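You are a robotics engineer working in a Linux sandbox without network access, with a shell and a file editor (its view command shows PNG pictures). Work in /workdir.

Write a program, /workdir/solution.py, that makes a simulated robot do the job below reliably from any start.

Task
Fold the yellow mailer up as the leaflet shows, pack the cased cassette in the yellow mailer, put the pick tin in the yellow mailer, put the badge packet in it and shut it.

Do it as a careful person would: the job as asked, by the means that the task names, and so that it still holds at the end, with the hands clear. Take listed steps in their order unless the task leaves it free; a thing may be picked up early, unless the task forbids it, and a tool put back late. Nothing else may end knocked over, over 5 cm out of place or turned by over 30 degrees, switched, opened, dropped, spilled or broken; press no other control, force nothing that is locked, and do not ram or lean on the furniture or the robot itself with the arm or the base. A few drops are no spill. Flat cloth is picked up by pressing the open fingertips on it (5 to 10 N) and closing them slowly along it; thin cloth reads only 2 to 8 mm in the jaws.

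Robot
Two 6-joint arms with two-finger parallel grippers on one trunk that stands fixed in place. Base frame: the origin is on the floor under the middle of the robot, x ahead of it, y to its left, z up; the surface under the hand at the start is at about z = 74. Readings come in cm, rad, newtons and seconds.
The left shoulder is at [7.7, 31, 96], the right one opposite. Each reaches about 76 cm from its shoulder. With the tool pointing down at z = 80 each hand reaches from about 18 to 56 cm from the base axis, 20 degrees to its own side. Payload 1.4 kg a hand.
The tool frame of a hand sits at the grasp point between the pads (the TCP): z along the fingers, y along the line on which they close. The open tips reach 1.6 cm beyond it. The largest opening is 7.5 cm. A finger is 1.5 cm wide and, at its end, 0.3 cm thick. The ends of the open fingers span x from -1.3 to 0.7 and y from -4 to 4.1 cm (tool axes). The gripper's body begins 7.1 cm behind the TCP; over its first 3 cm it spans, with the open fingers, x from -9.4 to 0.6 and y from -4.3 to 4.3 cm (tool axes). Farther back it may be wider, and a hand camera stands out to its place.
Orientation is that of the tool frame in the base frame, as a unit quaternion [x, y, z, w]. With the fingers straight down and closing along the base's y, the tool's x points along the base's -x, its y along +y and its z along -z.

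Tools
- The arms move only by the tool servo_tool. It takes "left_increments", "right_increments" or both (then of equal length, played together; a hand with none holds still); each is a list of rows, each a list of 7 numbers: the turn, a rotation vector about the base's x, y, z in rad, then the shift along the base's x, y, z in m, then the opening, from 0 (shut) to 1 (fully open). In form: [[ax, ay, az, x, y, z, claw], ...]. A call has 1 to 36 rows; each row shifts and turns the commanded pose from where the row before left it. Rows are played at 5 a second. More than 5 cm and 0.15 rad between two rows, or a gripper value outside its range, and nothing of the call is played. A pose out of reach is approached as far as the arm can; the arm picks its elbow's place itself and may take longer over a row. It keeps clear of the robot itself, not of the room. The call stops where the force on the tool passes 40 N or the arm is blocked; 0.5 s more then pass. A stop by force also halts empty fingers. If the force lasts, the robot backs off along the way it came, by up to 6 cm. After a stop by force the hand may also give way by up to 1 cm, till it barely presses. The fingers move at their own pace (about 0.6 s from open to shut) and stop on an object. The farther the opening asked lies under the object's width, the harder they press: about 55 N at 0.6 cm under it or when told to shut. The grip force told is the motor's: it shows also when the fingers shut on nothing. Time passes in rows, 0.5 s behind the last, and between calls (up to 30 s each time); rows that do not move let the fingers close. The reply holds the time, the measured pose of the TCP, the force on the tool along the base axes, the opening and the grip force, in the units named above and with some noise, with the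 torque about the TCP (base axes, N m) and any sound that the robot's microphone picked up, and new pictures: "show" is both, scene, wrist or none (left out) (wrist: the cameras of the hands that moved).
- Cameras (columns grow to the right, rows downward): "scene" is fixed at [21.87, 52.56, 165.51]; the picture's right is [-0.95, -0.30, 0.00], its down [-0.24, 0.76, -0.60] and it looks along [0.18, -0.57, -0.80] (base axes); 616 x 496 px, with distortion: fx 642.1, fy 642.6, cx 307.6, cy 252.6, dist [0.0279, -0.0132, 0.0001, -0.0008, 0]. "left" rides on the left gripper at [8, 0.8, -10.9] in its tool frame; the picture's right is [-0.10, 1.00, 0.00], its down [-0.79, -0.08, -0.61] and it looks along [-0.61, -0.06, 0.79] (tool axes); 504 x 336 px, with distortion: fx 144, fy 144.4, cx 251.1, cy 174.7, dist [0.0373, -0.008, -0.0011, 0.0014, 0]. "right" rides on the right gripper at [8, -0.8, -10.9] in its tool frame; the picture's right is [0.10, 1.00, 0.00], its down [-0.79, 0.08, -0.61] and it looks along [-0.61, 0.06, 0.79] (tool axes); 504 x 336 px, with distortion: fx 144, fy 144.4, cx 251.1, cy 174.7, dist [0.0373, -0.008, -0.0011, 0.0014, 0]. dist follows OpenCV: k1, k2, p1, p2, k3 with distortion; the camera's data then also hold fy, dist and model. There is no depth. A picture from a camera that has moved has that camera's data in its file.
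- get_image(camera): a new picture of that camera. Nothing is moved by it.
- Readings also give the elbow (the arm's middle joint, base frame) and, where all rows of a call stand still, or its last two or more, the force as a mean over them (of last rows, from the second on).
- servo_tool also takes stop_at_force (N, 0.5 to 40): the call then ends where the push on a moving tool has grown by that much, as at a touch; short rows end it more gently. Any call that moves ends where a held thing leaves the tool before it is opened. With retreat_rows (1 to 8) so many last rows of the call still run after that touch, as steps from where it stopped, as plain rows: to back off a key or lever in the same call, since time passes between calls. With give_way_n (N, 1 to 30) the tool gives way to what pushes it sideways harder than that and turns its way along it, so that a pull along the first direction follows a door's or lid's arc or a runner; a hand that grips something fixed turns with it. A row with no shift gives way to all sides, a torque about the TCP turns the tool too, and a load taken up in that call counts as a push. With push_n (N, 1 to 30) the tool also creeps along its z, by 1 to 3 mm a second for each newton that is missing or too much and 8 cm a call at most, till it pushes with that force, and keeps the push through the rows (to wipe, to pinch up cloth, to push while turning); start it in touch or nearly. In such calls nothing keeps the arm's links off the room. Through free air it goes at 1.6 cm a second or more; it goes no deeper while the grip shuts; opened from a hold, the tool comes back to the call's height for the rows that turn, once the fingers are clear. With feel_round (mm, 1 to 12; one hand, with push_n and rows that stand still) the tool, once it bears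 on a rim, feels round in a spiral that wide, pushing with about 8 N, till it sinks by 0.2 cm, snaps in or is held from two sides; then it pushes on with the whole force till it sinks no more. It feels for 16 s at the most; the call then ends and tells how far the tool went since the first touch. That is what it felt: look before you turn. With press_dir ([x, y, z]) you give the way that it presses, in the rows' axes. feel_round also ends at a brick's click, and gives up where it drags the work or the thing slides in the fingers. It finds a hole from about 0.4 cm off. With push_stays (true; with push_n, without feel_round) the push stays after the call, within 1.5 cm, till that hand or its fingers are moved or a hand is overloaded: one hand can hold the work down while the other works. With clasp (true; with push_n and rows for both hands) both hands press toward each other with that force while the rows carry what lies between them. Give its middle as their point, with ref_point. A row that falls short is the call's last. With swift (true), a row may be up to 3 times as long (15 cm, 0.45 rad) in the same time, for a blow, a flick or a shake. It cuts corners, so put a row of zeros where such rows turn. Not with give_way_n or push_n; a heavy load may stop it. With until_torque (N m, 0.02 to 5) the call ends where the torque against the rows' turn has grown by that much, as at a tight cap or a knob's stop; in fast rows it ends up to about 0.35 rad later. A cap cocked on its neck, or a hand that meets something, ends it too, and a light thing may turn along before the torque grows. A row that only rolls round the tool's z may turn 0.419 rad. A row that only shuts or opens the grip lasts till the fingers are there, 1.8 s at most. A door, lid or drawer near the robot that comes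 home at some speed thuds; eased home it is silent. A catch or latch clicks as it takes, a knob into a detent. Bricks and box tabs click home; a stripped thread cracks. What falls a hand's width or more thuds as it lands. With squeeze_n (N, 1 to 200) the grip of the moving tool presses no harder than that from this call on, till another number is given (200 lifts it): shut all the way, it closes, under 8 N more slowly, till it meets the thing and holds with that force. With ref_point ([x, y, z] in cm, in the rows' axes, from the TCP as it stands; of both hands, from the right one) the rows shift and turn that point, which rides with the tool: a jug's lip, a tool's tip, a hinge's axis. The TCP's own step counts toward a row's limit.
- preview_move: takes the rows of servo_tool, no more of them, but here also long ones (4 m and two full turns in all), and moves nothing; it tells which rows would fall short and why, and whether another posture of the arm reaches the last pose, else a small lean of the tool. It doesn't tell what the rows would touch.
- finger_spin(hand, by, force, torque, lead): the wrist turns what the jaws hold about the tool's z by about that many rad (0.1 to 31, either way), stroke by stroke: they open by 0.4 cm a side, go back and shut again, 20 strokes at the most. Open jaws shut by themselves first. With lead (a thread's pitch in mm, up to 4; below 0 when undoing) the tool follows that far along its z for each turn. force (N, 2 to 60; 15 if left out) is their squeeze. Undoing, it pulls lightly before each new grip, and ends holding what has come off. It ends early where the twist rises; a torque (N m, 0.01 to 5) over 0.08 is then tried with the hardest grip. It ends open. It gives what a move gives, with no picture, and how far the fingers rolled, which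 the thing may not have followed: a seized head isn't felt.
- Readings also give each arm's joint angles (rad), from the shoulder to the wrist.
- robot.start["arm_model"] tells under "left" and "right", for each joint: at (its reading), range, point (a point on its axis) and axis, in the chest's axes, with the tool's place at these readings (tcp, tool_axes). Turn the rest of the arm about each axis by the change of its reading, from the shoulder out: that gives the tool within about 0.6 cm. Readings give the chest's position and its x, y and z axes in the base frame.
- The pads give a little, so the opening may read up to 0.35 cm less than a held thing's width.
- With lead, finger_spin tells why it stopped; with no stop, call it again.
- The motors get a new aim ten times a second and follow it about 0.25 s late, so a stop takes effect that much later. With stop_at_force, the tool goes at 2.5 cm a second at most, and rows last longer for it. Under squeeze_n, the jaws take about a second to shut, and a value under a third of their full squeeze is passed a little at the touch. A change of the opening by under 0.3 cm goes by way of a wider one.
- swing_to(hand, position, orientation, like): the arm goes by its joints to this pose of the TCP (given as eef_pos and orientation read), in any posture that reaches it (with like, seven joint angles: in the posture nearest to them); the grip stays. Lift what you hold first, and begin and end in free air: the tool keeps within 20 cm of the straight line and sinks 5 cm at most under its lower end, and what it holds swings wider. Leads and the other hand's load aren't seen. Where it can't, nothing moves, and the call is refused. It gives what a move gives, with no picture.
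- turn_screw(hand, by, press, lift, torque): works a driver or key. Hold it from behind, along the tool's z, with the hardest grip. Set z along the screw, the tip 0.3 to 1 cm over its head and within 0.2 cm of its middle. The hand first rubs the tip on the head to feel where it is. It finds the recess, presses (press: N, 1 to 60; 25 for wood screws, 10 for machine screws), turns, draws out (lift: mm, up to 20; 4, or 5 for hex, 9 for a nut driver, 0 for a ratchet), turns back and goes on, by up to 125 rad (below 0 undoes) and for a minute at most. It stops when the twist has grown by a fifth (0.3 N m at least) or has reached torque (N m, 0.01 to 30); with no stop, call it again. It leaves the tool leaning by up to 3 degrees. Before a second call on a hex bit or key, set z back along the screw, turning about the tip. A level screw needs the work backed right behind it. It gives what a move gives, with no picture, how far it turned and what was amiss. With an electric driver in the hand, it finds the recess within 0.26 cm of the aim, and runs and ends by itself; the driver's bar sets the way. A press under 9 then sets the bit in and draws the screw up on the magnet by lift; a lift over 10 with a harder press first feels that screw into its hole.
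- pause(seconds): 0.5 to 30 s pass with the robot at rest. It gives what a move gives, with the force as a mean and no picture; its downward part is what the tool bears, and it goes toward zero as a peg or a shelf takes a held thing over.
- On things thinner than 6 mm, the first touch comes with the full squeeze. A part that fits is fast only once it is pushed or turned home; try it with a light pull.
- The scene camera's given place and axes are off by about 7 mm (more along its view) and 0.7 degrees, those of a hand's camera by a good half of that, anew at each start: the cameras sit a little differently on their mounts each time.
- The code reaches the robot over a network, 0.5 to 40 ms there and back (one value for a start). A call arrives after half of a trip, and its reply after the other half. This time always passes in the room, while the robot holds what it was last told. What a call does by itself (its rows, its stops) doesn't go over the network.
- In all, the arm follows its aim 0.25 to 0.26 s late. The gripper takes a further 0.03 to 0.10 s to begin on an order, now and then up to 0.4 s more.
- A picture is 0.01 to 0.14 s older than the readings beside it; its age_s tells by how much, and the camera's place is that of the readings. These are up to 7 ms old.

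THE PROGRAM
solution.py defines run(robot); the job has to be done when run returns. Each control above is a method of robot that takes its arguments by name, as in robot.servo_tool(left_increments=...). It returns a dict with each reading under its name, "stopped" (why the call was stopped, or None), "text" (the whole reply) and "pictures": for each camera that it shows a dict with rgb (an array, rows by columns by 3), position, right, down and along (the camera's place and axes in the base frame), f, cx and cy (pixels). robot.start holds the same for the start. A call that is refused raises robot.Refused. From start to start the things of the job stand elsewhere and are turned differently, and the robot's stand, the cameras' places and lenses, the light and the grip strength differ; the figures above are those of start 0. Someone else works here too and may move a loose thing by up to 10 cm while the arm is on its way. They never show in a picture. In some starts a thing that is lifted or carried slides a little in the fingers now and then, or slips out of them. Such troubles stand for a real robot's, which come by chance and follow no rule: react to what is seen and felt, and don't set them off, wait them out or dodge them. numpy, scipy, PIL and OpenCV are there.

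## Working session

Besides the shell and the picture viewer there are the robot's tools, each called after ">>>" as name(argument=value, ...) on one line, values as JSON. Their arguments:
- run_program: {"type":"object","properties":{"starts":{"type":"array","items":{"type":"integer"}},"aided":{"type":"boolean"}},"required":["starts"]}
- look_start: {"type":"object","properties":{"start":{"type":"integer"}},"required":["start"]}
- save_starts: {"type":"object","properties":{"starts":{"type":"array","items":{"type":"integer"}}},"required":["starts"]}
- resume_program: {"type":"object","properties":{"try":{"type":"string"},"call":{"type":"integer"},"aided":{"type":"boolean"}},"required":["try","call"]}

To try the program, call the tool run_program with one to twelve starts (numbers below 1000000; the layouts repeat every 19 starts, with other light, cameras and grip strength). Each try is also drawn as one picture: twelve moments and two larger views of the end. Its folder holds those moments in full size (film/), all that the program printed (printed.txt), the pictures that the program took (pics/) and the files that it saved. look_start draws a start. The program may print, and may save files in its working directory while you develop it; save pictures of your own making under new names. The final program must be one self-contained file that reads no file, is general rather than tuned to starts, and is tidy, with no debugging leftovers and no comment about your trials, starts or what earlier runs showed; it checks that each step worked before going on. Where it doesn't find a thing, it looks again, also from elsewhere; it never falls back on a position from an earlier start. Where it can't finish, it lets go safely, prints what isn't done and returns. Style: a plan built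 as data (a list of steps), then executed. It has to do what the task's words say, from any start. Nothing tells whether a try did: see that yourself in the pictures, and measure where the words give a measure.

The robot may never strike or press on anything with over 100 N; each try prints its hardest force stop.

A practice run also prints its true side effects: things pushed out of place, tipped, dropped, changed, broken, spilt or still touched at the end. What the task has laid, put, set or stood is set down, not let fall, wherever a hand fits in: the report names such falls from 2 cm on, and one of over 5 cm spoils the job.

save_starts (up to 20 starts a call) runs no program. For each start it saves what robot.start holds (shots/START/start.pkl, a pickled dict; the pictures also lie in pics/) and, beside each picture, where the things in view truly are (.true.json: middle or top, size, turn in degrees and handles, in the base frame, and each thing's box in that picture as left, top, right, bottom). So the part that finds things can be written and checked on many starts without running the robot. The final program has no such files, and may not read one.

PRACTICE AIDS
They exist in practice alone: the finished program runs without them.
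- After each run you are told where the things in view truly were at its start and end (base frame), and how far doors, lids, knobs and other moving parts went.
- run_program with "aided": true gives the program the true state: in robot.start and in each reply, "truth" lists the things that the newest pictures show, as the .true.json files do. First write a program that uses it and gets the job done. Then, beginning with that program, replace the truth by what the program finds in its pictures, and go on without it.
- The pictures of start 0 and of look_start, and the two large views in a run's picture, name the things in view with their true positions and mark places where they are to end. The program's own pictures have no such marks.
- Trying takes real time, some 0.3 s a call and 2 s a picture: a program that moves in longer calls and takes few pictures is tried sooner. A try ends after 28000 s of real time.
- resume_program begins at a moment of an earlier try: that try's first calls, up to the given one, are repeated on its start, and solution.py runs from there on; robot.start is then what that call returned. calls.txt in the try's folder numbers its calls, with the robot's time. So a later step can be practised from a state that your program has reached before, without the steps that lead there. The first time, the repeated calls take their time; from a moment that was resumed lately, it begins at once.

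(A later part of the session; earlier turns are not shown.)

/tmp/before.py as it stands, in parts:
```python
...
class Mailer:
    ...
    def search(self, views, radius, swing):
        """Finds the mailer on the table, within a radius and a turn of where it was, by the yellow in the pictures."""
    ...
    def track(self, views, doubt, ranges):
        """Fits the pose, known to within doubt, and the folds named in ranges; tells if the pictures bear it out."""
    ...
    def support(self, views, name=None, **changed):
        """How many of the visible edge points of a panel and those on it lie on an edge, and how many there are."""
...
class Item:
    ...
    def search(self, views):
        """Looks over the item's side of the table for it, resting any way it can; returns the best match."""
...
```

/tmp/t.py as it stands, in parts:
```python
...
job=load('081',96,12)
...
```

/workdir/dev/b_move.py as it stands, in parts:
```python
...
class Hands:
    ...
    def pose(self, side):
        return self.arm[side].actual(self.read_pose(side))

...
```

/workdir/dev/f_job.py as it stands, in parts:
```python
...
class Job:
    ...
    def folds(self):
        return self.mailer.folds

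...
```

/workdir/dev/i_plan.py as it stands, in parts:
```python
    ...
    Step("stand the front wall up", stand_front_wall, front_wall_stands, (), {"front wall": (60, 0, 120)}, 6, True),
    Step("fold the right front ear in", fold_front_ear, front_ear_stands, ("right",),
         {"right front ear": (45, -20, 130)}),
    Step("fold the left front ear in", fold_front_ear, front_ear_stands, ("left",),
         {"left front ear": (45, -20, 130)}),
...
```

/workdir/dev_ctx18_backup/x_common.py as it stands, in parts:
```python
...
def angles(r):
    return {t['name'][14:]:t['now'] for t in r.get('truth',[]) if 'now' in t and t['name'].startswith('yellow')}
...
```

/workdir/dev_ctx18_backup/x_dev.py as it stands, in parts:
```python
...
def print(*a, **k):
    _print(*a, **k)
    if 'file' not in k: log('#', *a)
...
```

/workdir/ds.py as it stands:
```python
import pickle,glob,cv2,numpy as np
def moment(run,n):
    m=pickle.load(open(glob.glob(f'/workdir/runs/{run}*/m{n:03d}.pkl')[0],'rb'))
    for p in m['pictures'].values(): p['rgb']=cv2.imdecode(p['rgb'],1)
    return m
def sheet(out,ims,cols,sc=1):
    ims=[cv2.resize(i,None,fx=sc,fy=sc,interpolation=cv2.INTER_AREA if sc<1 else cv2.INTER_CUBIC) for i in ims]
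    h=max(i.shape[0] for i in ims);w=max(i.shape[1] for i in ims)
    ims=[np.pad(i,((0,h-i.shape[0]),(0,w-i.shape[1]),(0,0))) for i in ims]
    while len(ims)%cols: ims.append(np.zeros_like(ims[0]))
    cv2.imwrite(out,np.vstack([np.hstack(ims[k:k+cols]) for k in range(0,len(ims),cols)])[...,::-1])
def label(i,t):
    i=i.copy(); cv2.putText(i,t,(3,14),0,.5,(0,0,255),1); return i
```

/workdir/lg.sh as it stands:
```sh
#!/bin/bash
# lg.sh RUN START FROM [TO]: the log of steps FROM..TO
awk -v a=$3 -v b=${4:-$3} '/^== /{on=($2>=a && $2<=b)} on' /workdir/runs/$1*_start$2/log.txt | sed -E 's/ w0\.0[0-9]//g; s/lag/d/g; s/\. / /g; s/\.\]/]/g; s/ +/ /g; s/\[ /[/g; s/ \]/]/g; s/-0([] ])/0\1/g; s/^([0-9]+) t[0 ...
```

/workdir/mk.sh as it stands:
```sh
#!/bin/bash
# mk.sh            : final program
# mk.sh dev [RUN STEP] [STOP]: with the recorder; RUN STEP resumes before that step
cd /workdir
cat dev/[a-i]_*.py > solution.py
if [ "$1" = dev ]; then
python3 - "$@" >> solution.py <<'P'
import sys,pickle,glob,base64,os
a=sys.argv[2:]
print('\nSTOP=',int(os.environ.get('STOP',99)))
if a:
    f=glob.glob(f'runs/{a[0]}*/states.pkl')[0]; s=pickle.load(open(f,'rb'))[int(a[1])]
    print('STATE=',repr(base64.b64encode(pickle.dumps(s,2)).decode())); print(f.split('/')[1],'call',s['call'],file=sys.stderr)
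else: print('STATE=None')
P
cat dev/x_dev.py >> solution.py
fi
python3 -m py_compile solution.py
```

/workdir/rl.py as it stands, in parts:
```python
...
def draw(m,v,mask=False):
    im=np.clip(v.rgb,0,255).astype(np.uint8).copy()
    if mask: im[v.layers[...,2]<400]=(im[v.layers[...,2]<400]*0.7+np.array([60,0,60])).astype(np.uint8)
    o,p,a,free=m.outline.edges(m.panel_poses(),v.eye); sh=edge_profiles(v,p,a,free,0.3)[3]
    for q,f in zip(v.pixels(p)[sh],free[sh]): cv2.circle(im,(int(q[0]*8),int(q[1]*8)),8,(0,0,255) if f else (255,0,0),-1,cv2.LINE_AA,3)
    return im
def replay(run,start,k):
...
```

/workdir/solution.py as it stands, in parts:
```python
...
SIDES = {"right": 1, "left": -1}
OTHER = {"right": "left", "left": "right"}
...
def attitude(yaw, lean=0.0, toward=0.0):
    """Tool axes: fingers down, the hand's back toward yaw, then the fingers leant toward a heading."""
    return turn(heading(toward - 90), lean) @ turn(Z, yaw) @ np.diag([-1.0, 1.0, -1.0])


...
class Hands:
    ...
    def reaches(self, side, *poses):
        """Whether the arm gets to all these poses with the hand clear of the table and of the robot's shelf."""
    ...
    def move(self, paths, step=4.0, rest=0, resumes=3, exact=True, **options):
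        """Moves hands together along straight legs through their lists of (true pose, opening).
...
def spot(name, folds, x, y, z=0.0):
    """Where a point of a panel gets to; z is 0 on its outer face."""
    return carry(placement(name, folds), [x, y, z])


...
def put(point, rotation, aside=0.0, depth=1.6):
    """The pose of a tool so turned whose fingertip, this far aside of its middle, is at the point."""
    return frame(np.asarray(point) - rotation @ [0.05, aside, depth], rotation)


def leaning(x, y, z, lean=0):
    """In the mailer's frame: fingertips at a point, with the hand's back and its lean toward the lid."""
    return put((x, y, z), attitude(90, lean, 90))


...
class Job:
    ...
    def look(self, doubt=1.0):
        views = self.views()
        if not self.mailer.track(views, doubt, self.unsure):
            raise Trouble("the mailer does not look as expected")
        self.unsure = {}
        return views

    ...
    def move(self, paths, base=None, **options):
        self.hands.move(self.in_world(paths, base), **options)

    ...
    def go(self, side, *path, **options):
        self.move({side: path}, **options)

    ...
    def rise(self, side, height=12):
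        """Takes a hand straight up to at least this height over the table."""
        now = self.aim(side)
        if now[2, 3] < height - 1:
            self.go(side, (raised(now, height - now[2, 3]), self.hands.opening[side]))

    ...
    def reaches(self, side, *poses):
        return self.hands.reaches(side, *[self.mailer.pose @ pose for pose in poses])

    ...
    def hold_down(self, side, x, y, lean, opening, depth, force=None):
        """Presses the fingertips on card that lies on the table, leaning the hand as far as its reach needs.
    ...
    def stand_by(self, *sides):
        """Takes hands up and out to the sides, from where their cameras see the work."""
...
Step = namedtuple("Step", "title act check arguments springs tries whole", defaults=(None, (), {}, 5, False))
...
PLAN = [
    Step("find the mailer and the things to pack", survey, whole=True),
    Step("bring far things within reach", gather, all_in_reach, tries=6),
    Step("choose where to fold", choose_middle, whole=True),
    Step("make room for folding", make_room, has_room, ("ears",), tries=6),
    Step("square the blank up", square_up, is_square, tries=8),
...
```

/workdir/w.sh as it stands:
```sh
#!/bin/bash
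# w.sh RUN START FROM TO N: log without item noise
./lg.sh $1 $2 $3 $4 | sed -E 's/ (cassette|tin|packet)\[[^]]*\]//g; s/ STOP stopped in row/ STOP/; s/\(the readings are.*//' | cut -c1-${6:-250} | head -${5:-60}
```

View /tmp/m.png

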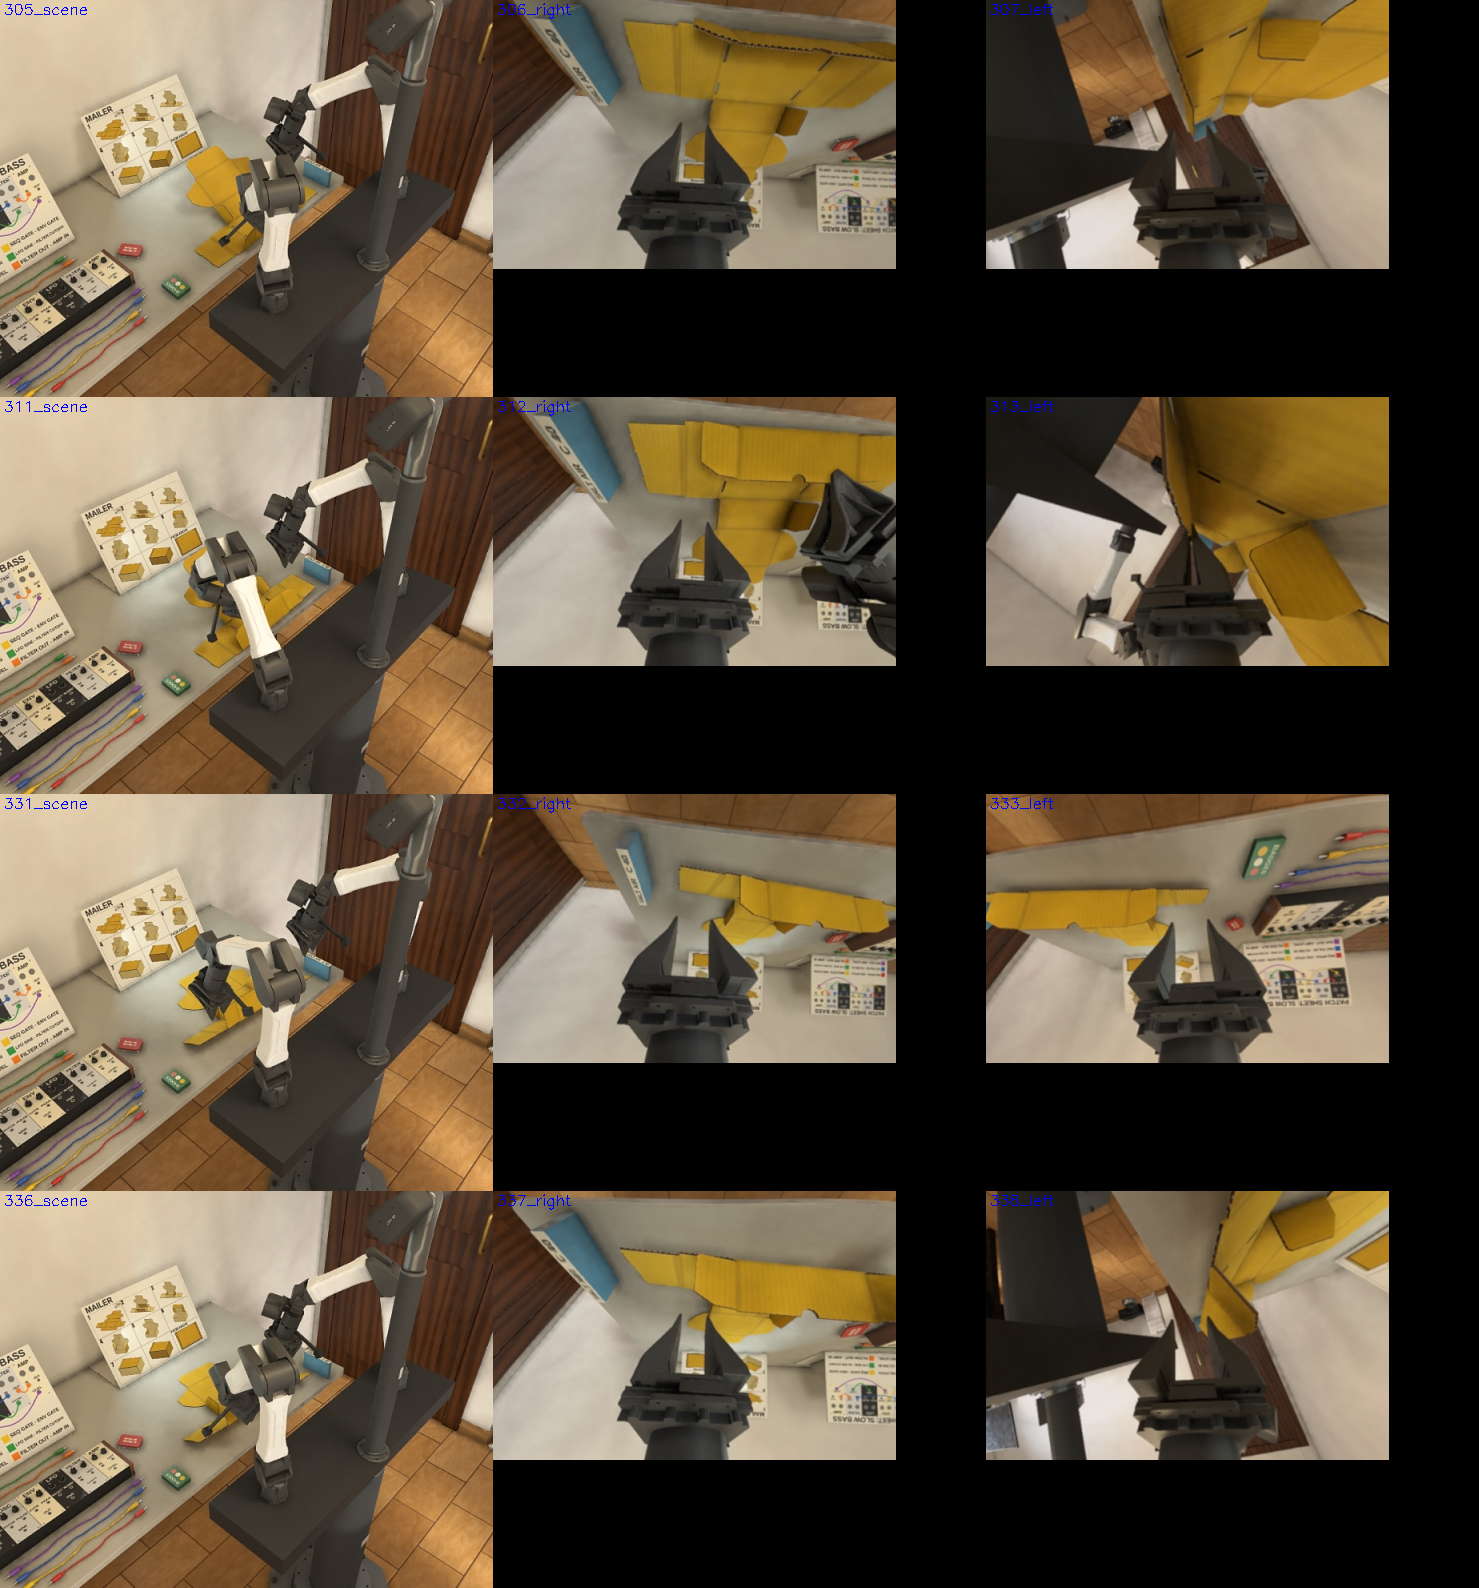

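```bash
cd /workdir && grep -H "LOOK.*fw=.*rfe=.*lfe=" runs/08[4-9]*/log.txt runs/09*/log.txt | sed -E 's/runs\///; s/\/log.txt: +/ /; s/pics\.\.[0-9]+ //; s/ [0-9.]+s M\[[^]]*\]//' | awk '{print}' | grep -v "rfe=[4-9][0-9]" | cut -c1-130 | python3 -c "
import sys,re
L=[l.strip() for l in sys.stdin]
rows=[]
for l in L:
    m=re.search(r'fw=(-?\d+)\((-?\d+)\)',l)
    if m: rows.append((int(m[1])-int(m[2]),l))
rows.sort()
print(len(rows),[r[0] for r in rows])
for r in rows[:8]: print(r[1])
"; ls *.py; cat st.py
```

```text
56 [-16, -13, -5, -4, -4, -4, -4, -4, -4, -4, -4, -4, -4, -4, -3, -3, -3, -3, -3, -3, -3, -3, -3, -3, -3, -3, -3, -3, -3, -3, -3, -3, -3, -3, -2, -2, -2, -2, -2, -2, -2, -2, -2, -2, -2, -2, -2, -2, -2, -1, -1, -1, -1, -1, 0, 0]
088_start172 LOOK23 ok 0.78/570 err[ 0.  -0.1  0.5] fw=70(86) rfe=7(-10) lfe=-1(-10)
090_start184 LOOK20 ok 0.82/562 err[ 0.1 -0.4 -0.1] fw=71(84) rfe=0(-1) lfe=-0(-1)
090_start190 LOOK22 ok 0.86/409 err[ 0.1  0.2 -0.3] fw=80(85) rfe=-3(-3) lfe=-5(-3)
084_start125 LOOK20 ok 0.77/524 err[0.4 0.3 0.6] fw=83(87) rfe=-9(-12) lfe=-12(-12)
084_start126 LOOK20 ok 0.84/488 err[-0.6  0.6 -0.1] fw=82(86) rfe=-8(-10) lfe=-6(-10)
084_start129 LOOK25 ok 0.92/518 err[ 0.3 -0.3  0.2] fw=83(87) rfe=-11(-11) lfe=-12(-11)
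084_start132 LOOK25 ok 0.82/561 err[ 0.1 -0.2  0.4] fw=82(86) rfe=-8(-9) lfe=-3(-9)
085_start142 LOOK20 ok 0.83/492 err[-0.5 -0.   0.1] fw=82(86) rfe=-6(-9) lfe=-3(-9)
cal0.py
cal1.py
cal2.py
cal3.py
cal4.py
dry.py
ds.py
e1.py
e2.py
ed.py
fin.py
fit0.py
kp.py
mont.py
off.py
reach.py
rl.py
solution.py
solution_094.py
st.py
t1.py
t10.py
t11.py
t12.py
t13.py
t14.py
t2.py
t20.py
t21.py
t22.py
t23.py
t24.py
t25.py
t26.py
t27.py
t3.py
t30.py
t31.py
t32.py
t33.py
t4.py
t40.py
t41.py
t42.py
t43.py
t5.py
t50.py
t51.py
t52.py
t6.py
t60.py
t61.py
t62.py
t63.py
t64.py
t7.py
t70.py
t71.py
t72.py
t8.py
t80.py
t81.py
t9.py
tmpl.py
util.py
vt.py
# load the state of a run before a step: from st import *; job=load('076',68,5)
import sys,pickle,glob,json,time
for f in sorted(glob.glob('/workdir/dev/[a-i]_*.py')): exec(open(f).read())
np.set_printoptions(precision=1,suppress=True,linewidth=200)
src=open('/workdir/dev/x_dev.py').read(); exec(src[src.index('def short'):src.index('class Spy')]); exec(src[src.index('def restore'):src.index('_track =')])
def load(run,start,k):
    d=glob.glob(f'/workdir/runs/{run}*_start{start}')[0]; st=unplain(pickle.load(open(d+'/states.pkl','rb'))[k])
    s0=pickle.load(open('/workdir/shots/0/start.pkl','rb'))
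    class R:
        start={**s0,**st['start']}
    job=Job(R); restore(job,st); job.truth=st['truth']; return job
```

```bash
cd /workdir && cat rl.py | head -60; ./w.sh 090 184 12 12 50 180 | tail -36
```

```text
# replay a look of a run offline: rl.py RUN START LOOK...
import sys,pickle,glob,json
for f in sorted(glob.glob('/workdir/dev/[a-i]_*.py')): exec(open(f).read())
from ds import sheet,label
np.set_printoptions(precision=1,suppress=True,linewidth=200)
src=open('/workdir/dev/x_dev.py').read(); exec(src[src.index('def short'):src.index('class Spy')])
def picture(d,n,cam):
    p=json.load(open(f'{d}/pics/{n:03d}_{cam}.json')); p={k:np.array(v) if isinstance(v,list) else v for k,v in p.items()}
    p['rgb']=cv2.imread(f'{d}/pics/{n:03d}_{cam}.png')[...,::-1]; return p
def draw(m,v,mask=False):
    im=np.clip(v.rgb,0,255).astype(np.uint8).copy()
    if mask: im[v.layers[...,2]<400]=(im[v.layers[...,2]<400]*0.7+np.array([60,0,60])).astype(np.uint8)
    o,p,a,free=m.outline.edges(m.panel_poses(),v.eye); sh=edge_profiles(v,p,a,free,0.3)[3]
    for q,f in zip(v.pixels(p)[sh],free[sh]): cv2.circle(im,(int(q[0]*8),int(q[1]*8)),8,(0,0,255) if f else (255,0,0),-1,cv2.LINE_AA,3)
    return im
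def replay(run,start,k):
    d=glob.glob(f'/workdir/runs/{run}*_start{start}')[0]; L=unplain(pickle.load(open(d+'/looks.pkl','rb'))[k])
    st=unplain(next(iter(pickle.load(open(d+'/states.pkl','rb')).values())))
    class R: start={**L['reading'],**st['start']}
    H=Hands(R); m=Mailer(H); vars(m).update(L['mailer']); m.locked.add('base')
    for h in SIDES: H.arm[h].error=m.errors[m.columns(h)]
    off=len(glob.glob(d+'/pics/*_*.png'))
    calls=open(d+'/calls.txt').read().splitlines(); total=sum('get_image' in c for c in calls[st['call']:])
    files=sorted(int(f.split('/')[-1].split('_')[0]) for f in glob.glob(d+'/pics/*.png'))
    V=[m.view(c,picture(d,files[n-1-total],c)) for c,n in L['pics'].items()]
    A={k[14:].replace(' flap',''):t['now'] for k,t in L['truth'].items() if 'now' in t and k.startswith('yellow')}
    return m,V,L,A
if __name__=='__main__':
    ims=[]
    for k in map(int,sys.argv[3:]):
        m,V,L,A=replay(sys.argv[1],sys.argv[2],k); ok=m.track(V,L['doubt'],L['ranges']); f,c=m.support(V); t=L['truth'].get('yellow mailer')
        print(k,ok,f'{f/c:.2f}',m.pose[:3,3],round(bearing(m.pose)),t and (t['centre'],t['yaw'],t['tilt']),' '.join(f'{short(n)}={v:.0f}({A.get(n,0):.0f})' for n,v in m.folds.items() if n in L['ranges'] or abs(v-A.get(n,v))>5 or (n=='base' and v>2)))
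        ims+=[label(draw(m,v),str(k)) for v in V]
    sheet('/workdir/v.png',ims,3)
193 1672 R[14.1 0 13.9] d[-0.1 0 0.1] F[-1 -1 -1] w3.01 L[-12.1 -9.7 12.7] d[0.2 -0.2 0.3] F[-1 0 0] w3.97
194 1673 L[-8.7 -11.8 5.4] d[0.2 -0.2 0.3] F[1 0 2] w3.97
 LOOK18 pics..76 ok 0.80/755 0.4s M[40.1 -0.2 74 -90.2] err[0.1 -0.5 -0.2] fw=23(24)
198 1678 L[-5.3 -10 2.4] d[0.3 0 0.3] F[-2 2 5] w3.97
199 1680 L[-4.6 -7.7 4.8] d[-0.3 -1 -0.6] F[0 0 1] w0.25 | fw=54 M[41.2 -0.3 74.4 -91 2]
200 1684 L[-4.6 -6.7 4.6] d[-0.5 -1.1 -1] F[0 -3 7] w0.25 | bw=40 fw=123 M[36.7 -0.3 74.3 -91 1]
 LOOK19 pics..79 ok 0.87/634 0.4s M[36.8 -0.9 74.1 -90.9] err[0.1 -0.6 0.1] fw=121(123)
204 1689>1026 R[4.7 2.9 1.8] d[-0.1 0.1 -0.3] F[1 -1 2] w1.53
205 1689>1028 R[4.7 3.1 0.3] d[-0.1 -0.1 -2.1] F[2 -3 8] w1.52
206 1689>1028 R[4.7 3.1 0.3] d[-0.1 0 -2.5] F[3 -3 11] w1.52
207 1689>1028 R[4.7 3.1 0.2] d[-0.1 -0.1 -2.8] F[4 -5 13] w1.52
208 1691 L[-4.9 -0.4 2.9] d[0 2.4 -1.2] F[-2 0 7] w3.83 g3 (rF[2 -4 13]) | lfe=-6 rfe=-6 bw=32 fw=138
209 1693 L[-4.7 -0.5 2.4] d[-0.2 2.9 -2.2] F[-4 -9 16] w3.80 (rF[3 -4 12]) | lfe=-14 rfe=-14 fw=142
210 1694>286 (rF[3 -4 13]) (lF[-3 -5 14])
211 1696 L[-8.2 -6 9.5] d[0.2 0.1 0.6] F[1 1 -2] w3.75 (rF[3 -3 13]) | lfe=-1 rfe=-1 fw=84
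212 1700>1063 L[-21.4 -3 17.1] d[0 -0.1 0.4] F[1 0 2] w3.96 (rF[3 -4 14])
 LOOK20 pics..82 ok 0.82/562 1.2s M[37 -0.4 74 -92.1] err[0.1 -0.4 -0.1] fw=71(84) rfe=0(-1) lfe=-0(-1)
# Not yet done: stand the front wall up.
216 1672 R[14.1 0.2 14.2] d[-0.1 -0.2 -0.2] F[-1 1 0] w2.96 L[-12.2 -9.8 12.7] d[0.2 -0.2 0.3] F[-1 -1 0] w3.96 | rbe=77
217 1673 L[-8.5 -8.1 9.1] d[0 -0.1 0.3] F[0 3 0] w3.96
 LOOK21 pics..85 ok 0.83/696 0.4s M[37 -0.5 74 -92.3] err[0.1 -0.5 -0.3] fw=83(84) rbe=88(77)
221 1678 L[-5.2 -5.6 5.8] d[0.2 0 0.3] F[-2 -1 2] w3.96 | bw=35
222 1680 L[-4.9 -5.7 5.1] d[0 -0.8 -0.3] F[-2 0 4] w0.27 M[37.8 -0.2 74.1 -92 0]
223 1684 L[-4.8 -3.7 4.5] d[-0.4 -1.1 -0.9] F[1 -2 5] w0.27 | fw=124 M[36.6 -0.3 74.3 -90 1]
 LOOK22 pics..88 ok 0.82/671 0.4s M[36.7 -0.9 74.1 -90.5] err[0.1 -0.6 -0.5] fw=121(124) rbe=86(77)
227 1689>1026 R[4.8 3.2 1.9] d[-0.2 -0.1 -0.4] F[3 -4 2] w1.47
228 1689>1028 R[4.6 3.3 0.3] d[0 -0.2 -2.2] F[2 -3 9] w1.46
229 1689>1028 R[4.5 3.2 0.3] d[0.1 -0.2 -2.5] F[1 -2 11] w1.46
230 1689>1028 R[4.6 3.3 0.3] d[0 -0.2 -2.8] F[3 -3 12] w1.46
231 1689>1028 R[4.5 3.2 0.2] d[0.1 -0.2 -3.2] F[3 -4 15] w1.46
232 1691 L[-5 -0.4 2.8] d[0.1 2.4 -1.1] F[-1 -2 6] w4.16 g2 (rF[4 -3 15]) | lfe=-8 rfe=-8 fw=138
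233 1693 L[-4.8 -0.5 2.5] d[-0.2 2.8 -2.3] F[-4 -4 16] w3.81 g2 (rF[2 -3 13]) | lfe=-15 rfe=-15 fw=142
234 1694>286 (rF[3 -4 14]) (lF[-3 -6 16])
235 1696 L[-8.3 -6 9.4] d[0.2 0.1 0.7] F[1 0 -1] w3.76 (rF[3 -3 14]) | lfe=-4 rfe=-4 fw=85
236 1700>1063 L[-21.6 -2.6 17.1] d[0.1 -0.2 0.4] F[0 -1 1] w4.00 (rF[2 -3 15])
 LOOK23 pics..91 ok 0.84/485 1.1s M[36.9 -0.4 74 -91.1] err[0.1 -0.4 -0.1] fw=84(85) rfe=-4(-4) lfe=-6(-4)
```

```bash
cd /workdir && cat > t90.py <<'EOF'
from rl import *
ims=[]
for run,s,k in (('090',184,20),('088',172,23)):
    m,V,L,A=replay(run,s,k); ok=m.track(V,L['doubt'],L['ranges']); print(L['ranges'],{n:round(m.folds[n]) for n in L['ranges']},m.pose[:3,3],L['truth']['yellow mailer']['centre'])
    ims+=[label(draw(m,v,True),str(s)) for v in V]
    for a in range(60,100,4):
        print(a,[ '%.0f/%d'%m.support([v],'front wall',**{'front wall':a,'left front ear':A['left front ear'],'right front ear':A['right front ear']}) for v in V])
sheet('/workdir/v.png',ims,3)
EOF
python3 t90.py
```

```text
{'front wall': (30, 120), 'right front ear': (-30, 20), 'left front ear': (-30, 20)} {'front wall': 71, 'right front ear': 0, 'left front ear': 0} [37.  -0.4 74. ] [36.9, 0.0, 74.1]
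60 ['1/22', '31/31', '0/30']
64 ['3/26', '31/31', '1/32']
68 ['26/34', '28/28', '28/46']
72 ['32/44', '16/18', '17/43']
76 ['16/28', '2/3', '8/36']
80 ['18/22', '0/3', '28/34']
84 ['15/19', '44/56', '49/58']
88 ['39/52', '3/17', '40/72']
92 ['34/46', '3/21', '39/73']
96 ['32/44', '7/37', '35/66']Traceback (most recent call last):
  File "/workdir/t90.py", line 4, in <module>
    m,V,L,A=replay(run,s,k); ok=m.track(V,L['doubt'],L['ranges']); print(L['ranges'],{n:round(m.folds[n]) for n in L['ranges']},m.pose[:3,3],L['truth']['yellow mailer']['centre'])
            ~~~~~~^^^^^^^^^
  File "/workdir/rl.py", line 25, in replay
    V=[m.view(c,picture(d,files[n-1-total],c)) for c,n in L['pics'].items()]
                          ~~~~~^^^^^^^^^^^
IndexError: list index out of range
```

View /workdir/v.png

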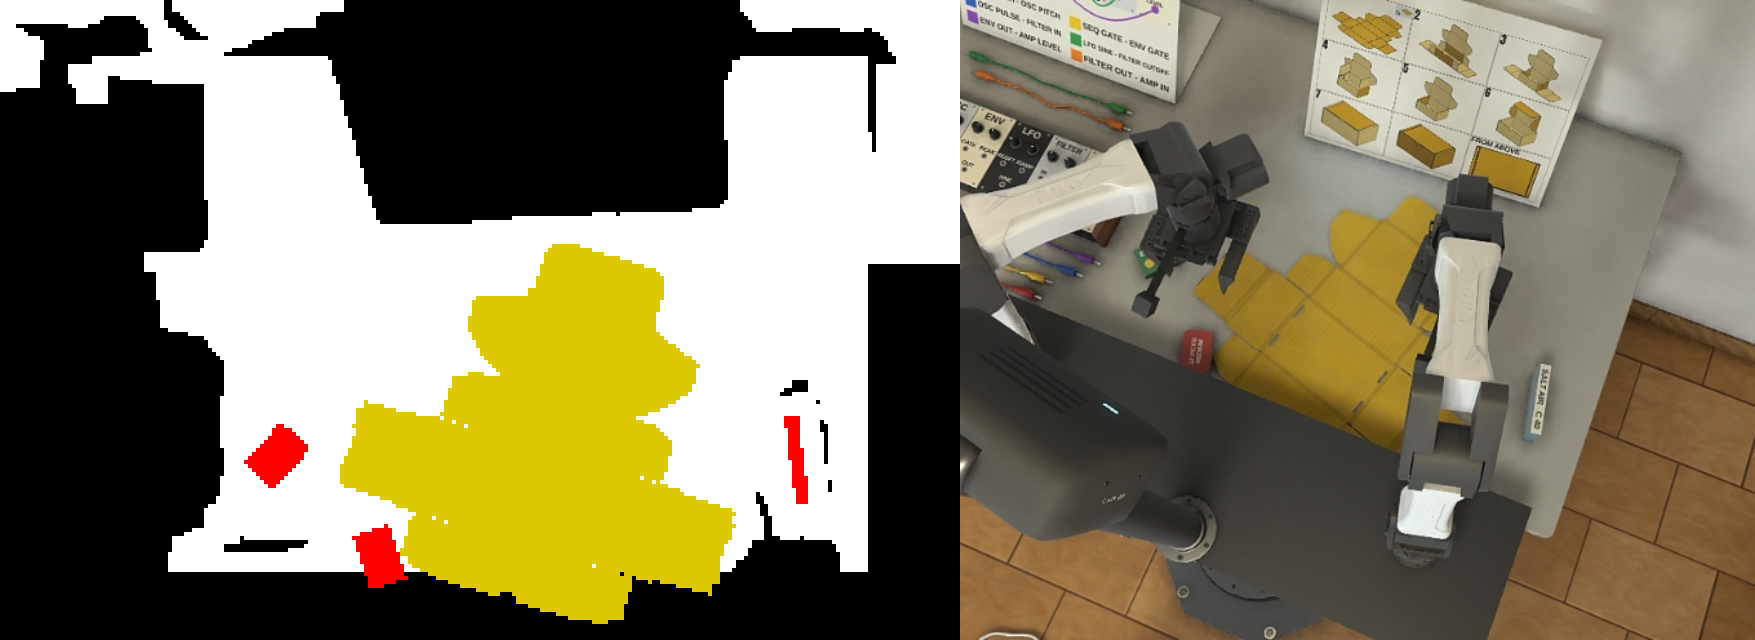

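```bash
cd /workdir && for d in runs/08[4-9]* runs/09[0-3]* runs/095*; do [ -f $d/log.txt ] || continue; r=$(basename $d | cut -c1-3); s=$(basename $d | sed 's/.*start//'); o=$(./lg.sh $r $s 12 12 | grep -B3 "STOP" | sed -E 's/ (cassette|tin|packet)\[[^]]*\]//g' | cut -c1-230); [ -n "$o" ] && echo "-- $r $s" && echo "$o"; done | head -70
```

```text
-- 085 143
289 1679 L[-5.1 -0.2 3.2] d[0.1 2.3 -1.5] F[-4 3 9] w3.85 g3 | rfe=-6 fw=139 bw=32 lfe=-6
290 1681 L[-5 -0.1 2.8] d[0.1 2.5 -2.5] F[-5 -4 15] w3.88 g2 | rfe=-16 fw=143 lfe=-16
291 1682>283
292 1684 L[-4.8 -1 3.4] d[-3.2 -5.1 6.7] F[0 3 1] w3.77 g2 | rfe=-6 fw=132 lfe=-6 STOP stopped in row 3 (right hand): the force on the tool passed its li
-- 085 147
272 1677>1022 R[4.5 3.2 0.1] d[0.1 -0.1 -3.4] F[3 -5 15] w1.49
273 1679 L[-5.1 -0.2 3.3] d[0.2 2.2 -1.6] F[-1 0 7] w3.84 g2 | lfe=-5 fw=138 rfe=-5 bw=31
274 1681 L[-5.1 0.1 2.8] d[0.2 2.3 -2.7] F[-5 1 13] w3.86 g3 | lfe=-18 fw=144 rfe=-18
275 1682>283 | lfe=-10 fw=131 rfe=-10 STOP stopped (right hand): the force on the tool passed its limit at 40
-- 088 155
 LOOK19 pics..81 ok 0.85/674 0.8s M[37.3 -7.1 74.1 -90.7] err[0.2 0 0.3] fw=120(121)
204 1681>1025 R[4.6 3.1 1.7] d[0 -0.1 -0.2] F[-2 1 2] w1.53
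205 1681>1026 R[4.4 3.2 0.1] d[0.2 -0.1 -3.4] F[2 -4 18] w1.49
206 1683 L[-5.1 -1.7 4.1] d[0.2 3.6 -2.3] F[-2 -3 3] w3.55 | bw=34 fw=102 M[38.9 -7.1 74.2 -94 0] STOP stopped in row 9 (right hand): the force on the tool passed its li
-- 088 157
205 1681>1026 R[4.4 3.2 0] d[0.1 -0.1 -3.3] F[4 -8 19] w1.50
206 1683 L[-5 -0.5 3] d[0 2.5 -1.3] F[-1 3 7] w3.84 g3 | lfe=-6 rfe=-6 fw=138 bw=32
207 1685 L[-4.9 -0.4 2.6] d[-0.1 2.8 -2.3] F[-6 -1 15] w3.92 g4 | lfe=-16 rfe=-16 fw=143
208 1686>286 | lfe=-8 rfe=-8 fw=130 STOP stopped (right hand): the force on the tool passed its limit at 40
-- 088 158
234 1681>1026 R[4.6 3 0.2] d[-0.1 0 -3.4] F[3 -5 21] w1.50
235 1683 L[-5.3 -0.4 3.3] d[0.3 2.4 -1.7] F[-1 3 7] w3.88 g3 | rfe=-6 bw=32 fw=138 lfe=-6
236 1685 L[-5 -0.4 2.8] d[0 2.8 -2.7] F[-4 -8 15] w3.84 | rfe=-16 fw=142 lfe=-16
237 1686>286 | rfe=-4 fw=123 lfe=-4 STOP stopped (right hand): the force on the tool passed its limit at 40
-- 088 159
 LOOK25 pics..101 ok 0.83/580 0.8s M[36.2 -6.8 74.1 -90] err[1.4 0.3 0] fw=122(123)
249 1681>1025 R[4.4 3.2 1.8] d[0.2 -0.1 -0.3] F[0 0 2] w1.54
250 1681>1026 R[4.3 3.3 0] d[0.2 -0.3 -3.3] F[3 -6 19] w1.52
251 1683 L[-4.9 -1.3 4.1] d[0 3.2 -2.5] F[-1 0 2] w3.55 | bw=32 STOP stopped in row 8 (right hand): the force on the tool passed its li
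-- 088 161
 LOOK20 pics..84 ok 0.78/486 0.9s M[36.7 -6.8 74 -90.3] err[-0.4 0 -0.3] fw=120(122)
211 1681>1025 R[4.4 3.2 1.6] d[0.2 -0.2 -0.1] F[2 -5 1] w1.50
212 1681>1026 R[4.2 3.3 0.1] d[0.4 -0.2 -3.4] F[4 -5 21] w1.50
213 1683 L[-4.7 -1.7 3.6] d[-0.2 3.6 -1.9] F[-1 1 1] w3.79 | fw=109 bw=34 M[38.2 -6.7 74.1 -92 0] STOP stopped in row 9 (right hand): the force on the tool passed its li
--
 LOOK23 pics..93 ok 0.77/466 0.9s M[36.3 -6.8 74.1 -89.4] err[-0.3 0 0.6] fw=123(123)
237 1681>1025 R[4.5 3.1 2] d[0.1 0 -0.4] F[1 -2 3] w1.48
238 1681>1026 R[4.2 3.2 0] d[0.3 -0.1 -3.3] F[3 -6 19] w1.48
239 1683 L[-4.9 -1.4 3.7] d[0 3.3 -2] F[1 0 1] w3.77 | bw=32 STOP stopped in row 8 (right hand): the force on the tool passed its li
-- 088 163
 LOOK19 pics..87 ok 0.79/465 1.0s M[36.6 -4.9 74.1 -90.3] err[0.6 -0.3 -0.3] fw=120(122)
238 1681>1025 R[4.6 3.3 1.6] d[0 -0.2 -0.1] F[0 0 1] w1.52
239 1681>1026 R[4.5 3.3 0.2] d[0 -0.3 -3.5] F[4 -5 19] w1.51
240 1683 L[-5 -1.7 4.1] d[0 3.6 -2.4] F[-2 -2 2] w3.58 | fw=111 bw=33 M[36.9 -4.5 74.2 -91 0] STOP stopped in row 8 (right hand): the force on the tool passed its li
```

```bash
cd /workdir && ./w.sh 095 204 6 6 75 190; ./w.sh 095 204 5 5 24 190
```

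```text
== 6 fold the right back ear call 138 t 151
139 1557 R[15.2 9.7 13.5] d[0.1 -0.2 -0.1] F[0 -2 1] w3.79 L[-7.7 2.3 12] d[-0.3 -0.3 0.1] F[6 5 1] w4.05
140 1558>1040 L[-3.2 9.6 1.7] d[-0.3 -0.1 -0.2] F[-2 -4 2] w4.05
141 1558>1042 L[-3.2 9.8 0.5] d[-0.3 -0.3 -4] F[-4 -7 14] w4.05
142 1559 R[15.5 9.5 5.8] d[0 0 0.1] F[-3 -6 2] w3.79 (lF[-3 -6 13])
 LOOK11 pics..61 ok 0.76/383 0.2s M[37 -3.8 74.1 -92.6] err[0.1 -0.1 -0.6] fw=-10(0) rbe=1(0)
146 1563 R[14.8 9.7 2.1] d[-0.1 -0.1 -0.8] F[1 -6 5] w3.79 (lF[-4 -6 13])
147 1564 R[13 10.3 2.2] d[-1.4 -0.7 -0.7] F[8 2 3] w3.80 (lF[-3 -6 13])
148 1567 R[10 9.5 5.3] d[0.1 0.1 0.3] F[1 -2 1] w3.81 (lF[-4 -6 13])
149 1568 R[15.4 9.6 6] d[0.1 -0.1 -0.1] F[-1 -5 2] w3.81 (lF[-4 -8 13])
 LOOK12 pics..64 ok 0.76/384 0.2s M[37 -3.8 74 -92.6] err[0.1 -0.1 -0.6] fw=-10(0) rbe=1(0)
153 1563 R[14.8 9.7 2.1] d[-0.1 -0.2 -0.8] F[0 -3 4] w3.78 (lF[-3 -6 12])
154 1564 R[13 10.2 2.2] d[-1.4 -0.6 -0.7] F[8 1 3] w3.79 (lF[-3 -6 13])
155 1567 R[10.2 9.4 5.1] d[-0.1 0.2 0.5] F[1 1 -1] w3.81 (lF[-3 -7 14])
156 1568 R[15.4 9.6 5.9] d[0.1 0 0] F[-4 -8 1] w3.81 (lF[-3 -5 13])
 LOOK13 pics..67 ok 0.76/382 0.2s M[37 -3.8 74 -92.7] err[0.1 -0.1 -0.7] fw=-11(0) rbe=1(0)
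160 1563 R[14.8 9.7 2.1] d[0 -0.1 -0.8] F[1 -1 5] w3.76 (lF[-3 -6 13])
161 1564 R[12.9 10.2 2.2] d[-1.4 -0.6 -0.7] F[9 2 4] w3.78 (lF[-4 -6 12])
162 1567 R[10.1 9.4 5.2] d[0 0.2 0.4] F[0 2 -2] w3.80 (lF[-3 -5 14])
163 1568 R[15.4 9.5 5.9] d[0.1 0 0] F[-2 -4 1] w3.80 (lF[-3 -6 14])
 LOOK14 pics..70 ok 0.76/375 0.2s M[37 -3.8 74 -92.7] err[0 -0.1 -0.7] fw=-11(0) rbe=2(0)
167 1563 R[15 9.6 2.1] d[-0.2 0 -0.8] F[2 -1 3] w3.81 (lF[-4 -5 12])
168 1564 R[13 10.1 2.2] d[-1.4 -0.5 -0.7] F[7 1 2] w3.81 (lF[-3 -5 13])
169 1567 R[10.2 9.4 5.2] d[-0.1 0.2 0.4] F[0 2 -1] w3.79 (lF[0 0 13])
170 1568 R[15.5 9.3 5.9] d[0 0.3 0] F[-2 -7 1] w3.79 (lF[-1 -3 14])
# Trouble (fold the right back ear): the finger does not get under the right back ear.
171 2192>2180 R[15.5 9 5.6] d[0 0.2 0.2] F[3 7 -3] w4.80 (lF[-2 -4 14])
172 2192>2183 R[18.8 9.2 7.8] d[0.2 0.1 0] F[-5 -7 2] w4.80 (lF[-2 -5 14])
173 2192>2180 L[-3 9.7 1.2] d[-0.3 0 -0.4] F[0 0 1] w5.08
174 2192>2183 L[-3.4 9 4.5] d[-0.4 -0.3 0.1] F[-1 0 -1] w5.08
175 2184>1078 R[21.1 -2.5 16.9] d[0.1 0 0.1] F[0 1 0] w4.04 L[-20.3 -4.3 16.8] d[-0.4 -0.2 0] F[0 0 1] w4.04
176 280>2292 R[21.2 -2.4 16.8] d[0 -0.1 0.1] F[1 0 0] w4.04
177 280>2292 L[-20.6 -4.3 16.8] d[-0.1 -0.1 0.1] F[1 2 0] w4.04
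 LOOK15 pics..73 ok 0.88/485 0.3s M[36.9 -3.6 74 -92.6] err[-0.1 0.1 -0.6] fw=-11(0) rbe=2(0)
# Not yet done: fold the right back ear.
181 1557 R[15.4 9.5 13.4] d[-0.1 0.1 0] F[0 -3 0] w3.75 L[-8.4 1.8 11.9] d[0.4 0.3 0.1] F[-2 -1 0] w4.04
182 1558>1040 L[-3.6 9.5 1.8] d[0.1 0.1 -0.2] F[2 2 1] w4.04
183 1558>1042 L[-3.4 9.6 0.8] d[-0.1 0 -4.3] F[-1 -2 14] w4.06
184 1559 R[15.5 9.4 5.8] d[0 0.1 0.1] F[-1 1 1] w3.75 (lF[-1 -6 14])
 LOOK16 pics..76 ok 0.76/388 0.2s M[37 -3.8 74 -92.7] err[0 -0.1 -0.7] fw=-11(0) rbe=3(0)
188 1563 R[14.9 9.7 2.2] d[-0.1 -0.1 -0.9] F[1 -3 4] w3.75 (lF[-3 -5 14])
189 1564 R[13 10.2 2.2] d[-1.4 -0.7 -0.8] F[8 2 2] w3.75 (lF[-3 -6 15])
190 1567 R[10.1 9.3 5.3] d[0 0.2 0.3] F[-1 -6 1] w3.75 (lF[-1 -2 14])
191 1568 R[15.5 9.6 6] d[0 -0.1 -0.1] F[-5 -8 2] w3.75 (lF[-4 -6 14])
 LOOK17 pics..79 ok 0.77/387 0.2s M[37 -3.8 74 -92.7] err[0 -0.1 -0.7] fw=-11(0) rbe=2(0)
195 1563 R[15 9.7 2.3] d[-0.3 -0.1 -0.9] F[4 3 1] w3.74 (lF[-3 -5 14])
196 1564 R[12.9 10.2 2.2] d[-1.4 -0.6 -0.8] F[10 4 2] w3.75 (lF[-4 -4 13])
197 1567 R[10.2 9.5 5.4] d[-0.1 0.1 0.3] F[0 2 -1] w3.75 (lF[-3 -4 14])
198 1568 R[15.5 9.7 6] d[0 -0.1 -0.1] F[-3 -5 1] w3.75 (lF[-3 -6 14])
 LOOK18 pics..82 ok 0.75/396 0.2s M[37 -3.9 74 -92.7] err[0 -0.2 -0.7] fw=-11(0) rbe=2(0)
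202 1563 R[15.1 9.7 2.2] d[-0.3 -0.1 -0.8] F[-2 -8 5] w3.73 (lF[-3 -6 14])
203 1564 R[12.9 10.3 2.2] d[-1.3 -0.7 -0.8] F[9 6 0] w3.77 (lF[-3 -5 14])
204 1567 R[10.2 9.5 5.5] d[-0.1 0 0.1] F[1 3 -2] w3.77 (lF[-2 -4 14])
205 1568 R[15.5 9.6 5.9] d[0 -0.1 0] F[-3 -7 3] w3.77 (lF[-2 -5 15])
 LOOK19 pics..85 ok 0.77/385 0.2s M[37 -3.8 74 -92.7] err[0 -0.1 -0.7] fw=-11(0) rbe=2(0)
209 1563 R[15.1 9.7 2.1] d[-0.3 -0.2 -0.8] F[-1 -9 7] w3.73 (lF[-3 -3 14])
210 1564 R[12.9 10.4 2.2] d[-1.4 -0.8 -0.8] F[10 6 0] w3.76 (lF[-2 -3 14])
211 1567 R[11.7 10.2 5.1] d[-1.6 -0.6 0.5] F[5 -1 1] w3.79 (lF[-3 -4 14]) | rbe=33
212 1568 R[15.5 9.8 6] d[0 -0.3 -0.1] F[-1 -2 2] w3.73 (lF[-3 -4 14]) | rbe=11
# Trouble (fold the right back ear): the finger does not get under the right back ear.
213 2192>2180 R[15.5 9.9 6] d[0 -0.1 0] F[-1 -2 0] w4.75 (lF[-2 -4 14])
214 2192>2183 R[18.9 10 8.1] d[0.1 -0.2 -0.2] F[-2 -3 1] w4.75 (lF[-2 -5 13])
215 2192>2180 L[-3.3 9.4 1] d[-0.3 0.1 -0.2] F[2 1 1] w5.03
216 2192>2183 L[-3.9 8.5 4.3] d[-0.3 0.1 0.4] F[2 1 -1] w5.06
217 2184>1078 R[21.3 -2.1 17.1] d[-0.1 -0.2 0] F[1 1 0] w3.93 L[-20.5 -4.1 16.9] d[-0.2 -0.3 -0.1] F[0 1 1] w4.06
218 280>2292 R[21.2 -2.3 17] d[0 0 0.1] F[0 2 0] w3.93
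219 280>2292 L[-20.5 -4.1 16.9] d[-0.2 -0.3 -0.1] F[1 2 1] w4.06
 LOOK20 pics..88 ok 0.86/501 0.3s M[36.9 -3.6 74 -92.4] err[0 0 -0.4] fw=-11(0) rbe=14(11)
# Not yet done: fold the right back ear.
223 1557 R[15.2 9.5 13.5] d[0.1 0.1 -0.1] F[-1 -8 -1] w3.77 L[-8.2 1.8 12.1] d[0.2 0.2 -0.1] F[-6 -6 -1] w4.06
224 1558>1040 L[-3.4 9.5 1.8] d[-0.1 0.1 -0.3] F[3 3 1] w4.06
225 1558>1042 L[-3.3 9.5 0.8] d[-0.2 0 -4.2] F[-1 -3 14] w4.06
226 1559 R[15.4 9.6 6.1] d[0.1 -0.1 -0.2] F[-4 -7 2] w3.77 (lF[-4 -6 15])
 LOOK21 pics..91 ok 0.75/419 0.2s M[37 -3.8 74 -92.6] err[0.1 -0.2 -0.6] fw=-11(0) rbe=13(11)
230 1563 R[14.9 9.7 2.1] d[-0.1 -0.1 -0.8] F[2 1 4] w3.71 (lF[-2 -5 13])
== 5 fold the left back ear call 108 t 118
109 1557 R[8.1 1.9 12] d[-0.1 0.1 0] F[1 -1 0] w4.00 L[-15.1 9.7 13.6] d[-0.2 -0.2 -0.2] F[0 -2 0] w3.74
110 1558>1040 R[3.3 9.7 1.8] d[0.2 -0.2 -0.3] F[-3 4 1] w4.00
111 1558>1042 R[3.3 9.6 0.4] d[0.2 -0.1 -3.9] F[4 -6 16] w4.00
112 1559 L[-15.2 9.6 5.9] d[-0.3 -0.1 0] F[-1 1 1] w3.74 (rF[4 -6 15])
 LOOK7 pics..49 ok 0.64/305 0.2s M[36.8 -3.6 73.9 -92.3] err[-0.1 0.1 -0.3] fw=-6(0) lbe=-0(0)
116 1563 L[-14.7 9.8 1.9] d[-0.1 -0.3 -0.6] F[-3 0 4] w3.73 (rF[3 -7 15])
117 1564 L[-13.3 10.3 2] d[1.7 -0.7 -0.6] F[-9 -2 3] w3.75 (rF[4 -6 15])
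118 1567 L[-9.9 9.6 5.1] d[-0.1 -0.1 0.6] F[0 -2 -1] w3.73 (rF[3 -5 14])
119 1568 L[-15.2 9.8 5.9] d[-0.3 -0.2 0] F[1 -5 2] w3.73 (rF[5 -6 15])
 LOOK8 pics..52 ok 0.64/305 0.2s M[36.8 -3.6 74 -92.2] err[-0.1 0.1 -0.2] fw=-8(0) lbe=-0(0)
123 1563 L[-14.6 9.9 1.9] d[-0.2 -0.3 -0.6] F[-1 -5 5] w3.73 (rF[4 -5 15])
124 1564 L[-13.3 10.4 2] d[1.6 -0.8 -0.6] F[-9 1 4] w3.76 (rF[3 -5 15])
125 1567 L[-12.2 10.3 4.5] d[2.1 -0.7 1] F[-8 9 -1] w3.77 g2 (rF[3 -5 15]) | lbe=27
126 1568 L[-15.2 9.8 5.9] d[-0.3 -0.2 0] F[-1 7 -2] w3.73 (rF[3 -5 15]) | lbe=11
 LOOK9 pics..55 ok 0.62/320 0.2s M[36.9 -3.6 74 -92.3] err[0 0.1 -0.3] fw=-9(0) lbe=11(11)
130 1563 L[-14.7 9.8 2] d[-0.1 -0.2 -0.6] F[0 -5 4] w3.74 (rF[2 -6 14])
131 1564 L[-11.3 10.1 2] d[-0.3 -0.5 -0.6] F[-1 1 1] w3.75 (rF[4 -5 16])
132 1572 L[-3.8 10 2.6] d[-0.1 -0.5 -1.2] F[-2 -6 4] w3.72 (rF[2 -6 15]) | lbe=172
133 1573 L[-6.2 9.6 9.1] d[-0.4 0 0.6] F[1 0 -1] w3.74 (rF[4 -5 15]) | lbe=91
134 1574>978 R[3.8 8.9 3.8] d[-0.2 0.5 0.6] F[-1 1 -3] w4.00
135 1575 R[13.4 5.6 11.2] d[0.2 -0.1 0.2] F[-2 8 0] w4.00 L[-13.9 9.6 13.8] d[-0.3 0 0.4] F[0 -2 -2] w3.74
 LOOK10 pics..58 ok 0.87/408 0.2s M[37 -3.7 74.1 -92.3] err[0.1 0 -0.3] fw=-9(0) lbe=90(90)
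```

```bash
cd /workdir && cat > x_ear.py <<'EOF'
def ear_trials(job, _):
    spy = job.robot
    for side in ('right', 'left'):
        sign, helper, ear = SIDES[side], OTHER[side], f"{side} back ear"
        def finger(x, z, lean=62, y=9.5):
            return put((sign * x, y, z), attitude(90, lean, 90 + sign * 90), -sign * 2.17), 3.75
        job.move({side: [finger(17, 12, 40)], helper: [(leaning(-sign * 8, 2, 12, 25), 4)]})
        job.hold_down(helper, -sign * 3.5, 9.5, lean=10, opening=4, depth=3.8)
        job.go(side, finger(16.5, 4)); job.look()
        out = []
        for extra, lean, y, z0 in VARIANTS:
            if not job.reaches(side, finger(16, -0.6, lean, y)[0], finger(11, -0.6, lean, y)[0]): out.append(' X'); continue
            def arc(angle):
                x, _, z = spot("right back ear", {"right back ear": angle}, 12.6 - extra, 0)
                return finger(x, z, lean, y)
            job.go(side, finger(16, 2, lean, y), finger(15.8, -0.6, lean, y), step=1)
            job.go(side, finger(12.6 - extra, z0, lean, y), step=0.5)
            top = np.degrees(np.arcsin(1.1 / (3.6 - extra)))
            job.go(side, arc(top / 2), arc(top), step=0.8)
            a = spy.angles()[ear]
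            job.go(side, finger(12.6 - extra, 0, lean, y), finger(16.5, 0.6, lean, y), step=1)
            out.append(f'{a:2.0f}' + ('!' if spy.angles()[ear] > 1.5 else ''))
        print(side, *out)
        job.rise(helper, 6); job.go(side, finger(16.5, 4), finger(16, 13, 35)); job.stand_by()
VARIANTS = [(e, l, y, z) for l, y, z in ((62, 9.5, -0.5), (68, 9.5, -0.5), (55, 9.5, -0.5), (62, 8.2, -0.5), (62, 9.5, -0.1), (62, 9.5, -1.2)) for e in (-0.6, 0, 0.8)]
PLAN[5] = Step('ear trials', ear_trials, None, (0,), tries=1)
EOF
STOP=6 ./mk.sh dev 095_start204 5 && cat x_ear.py >> solution.py
```

```text
095_start204 call 108
```

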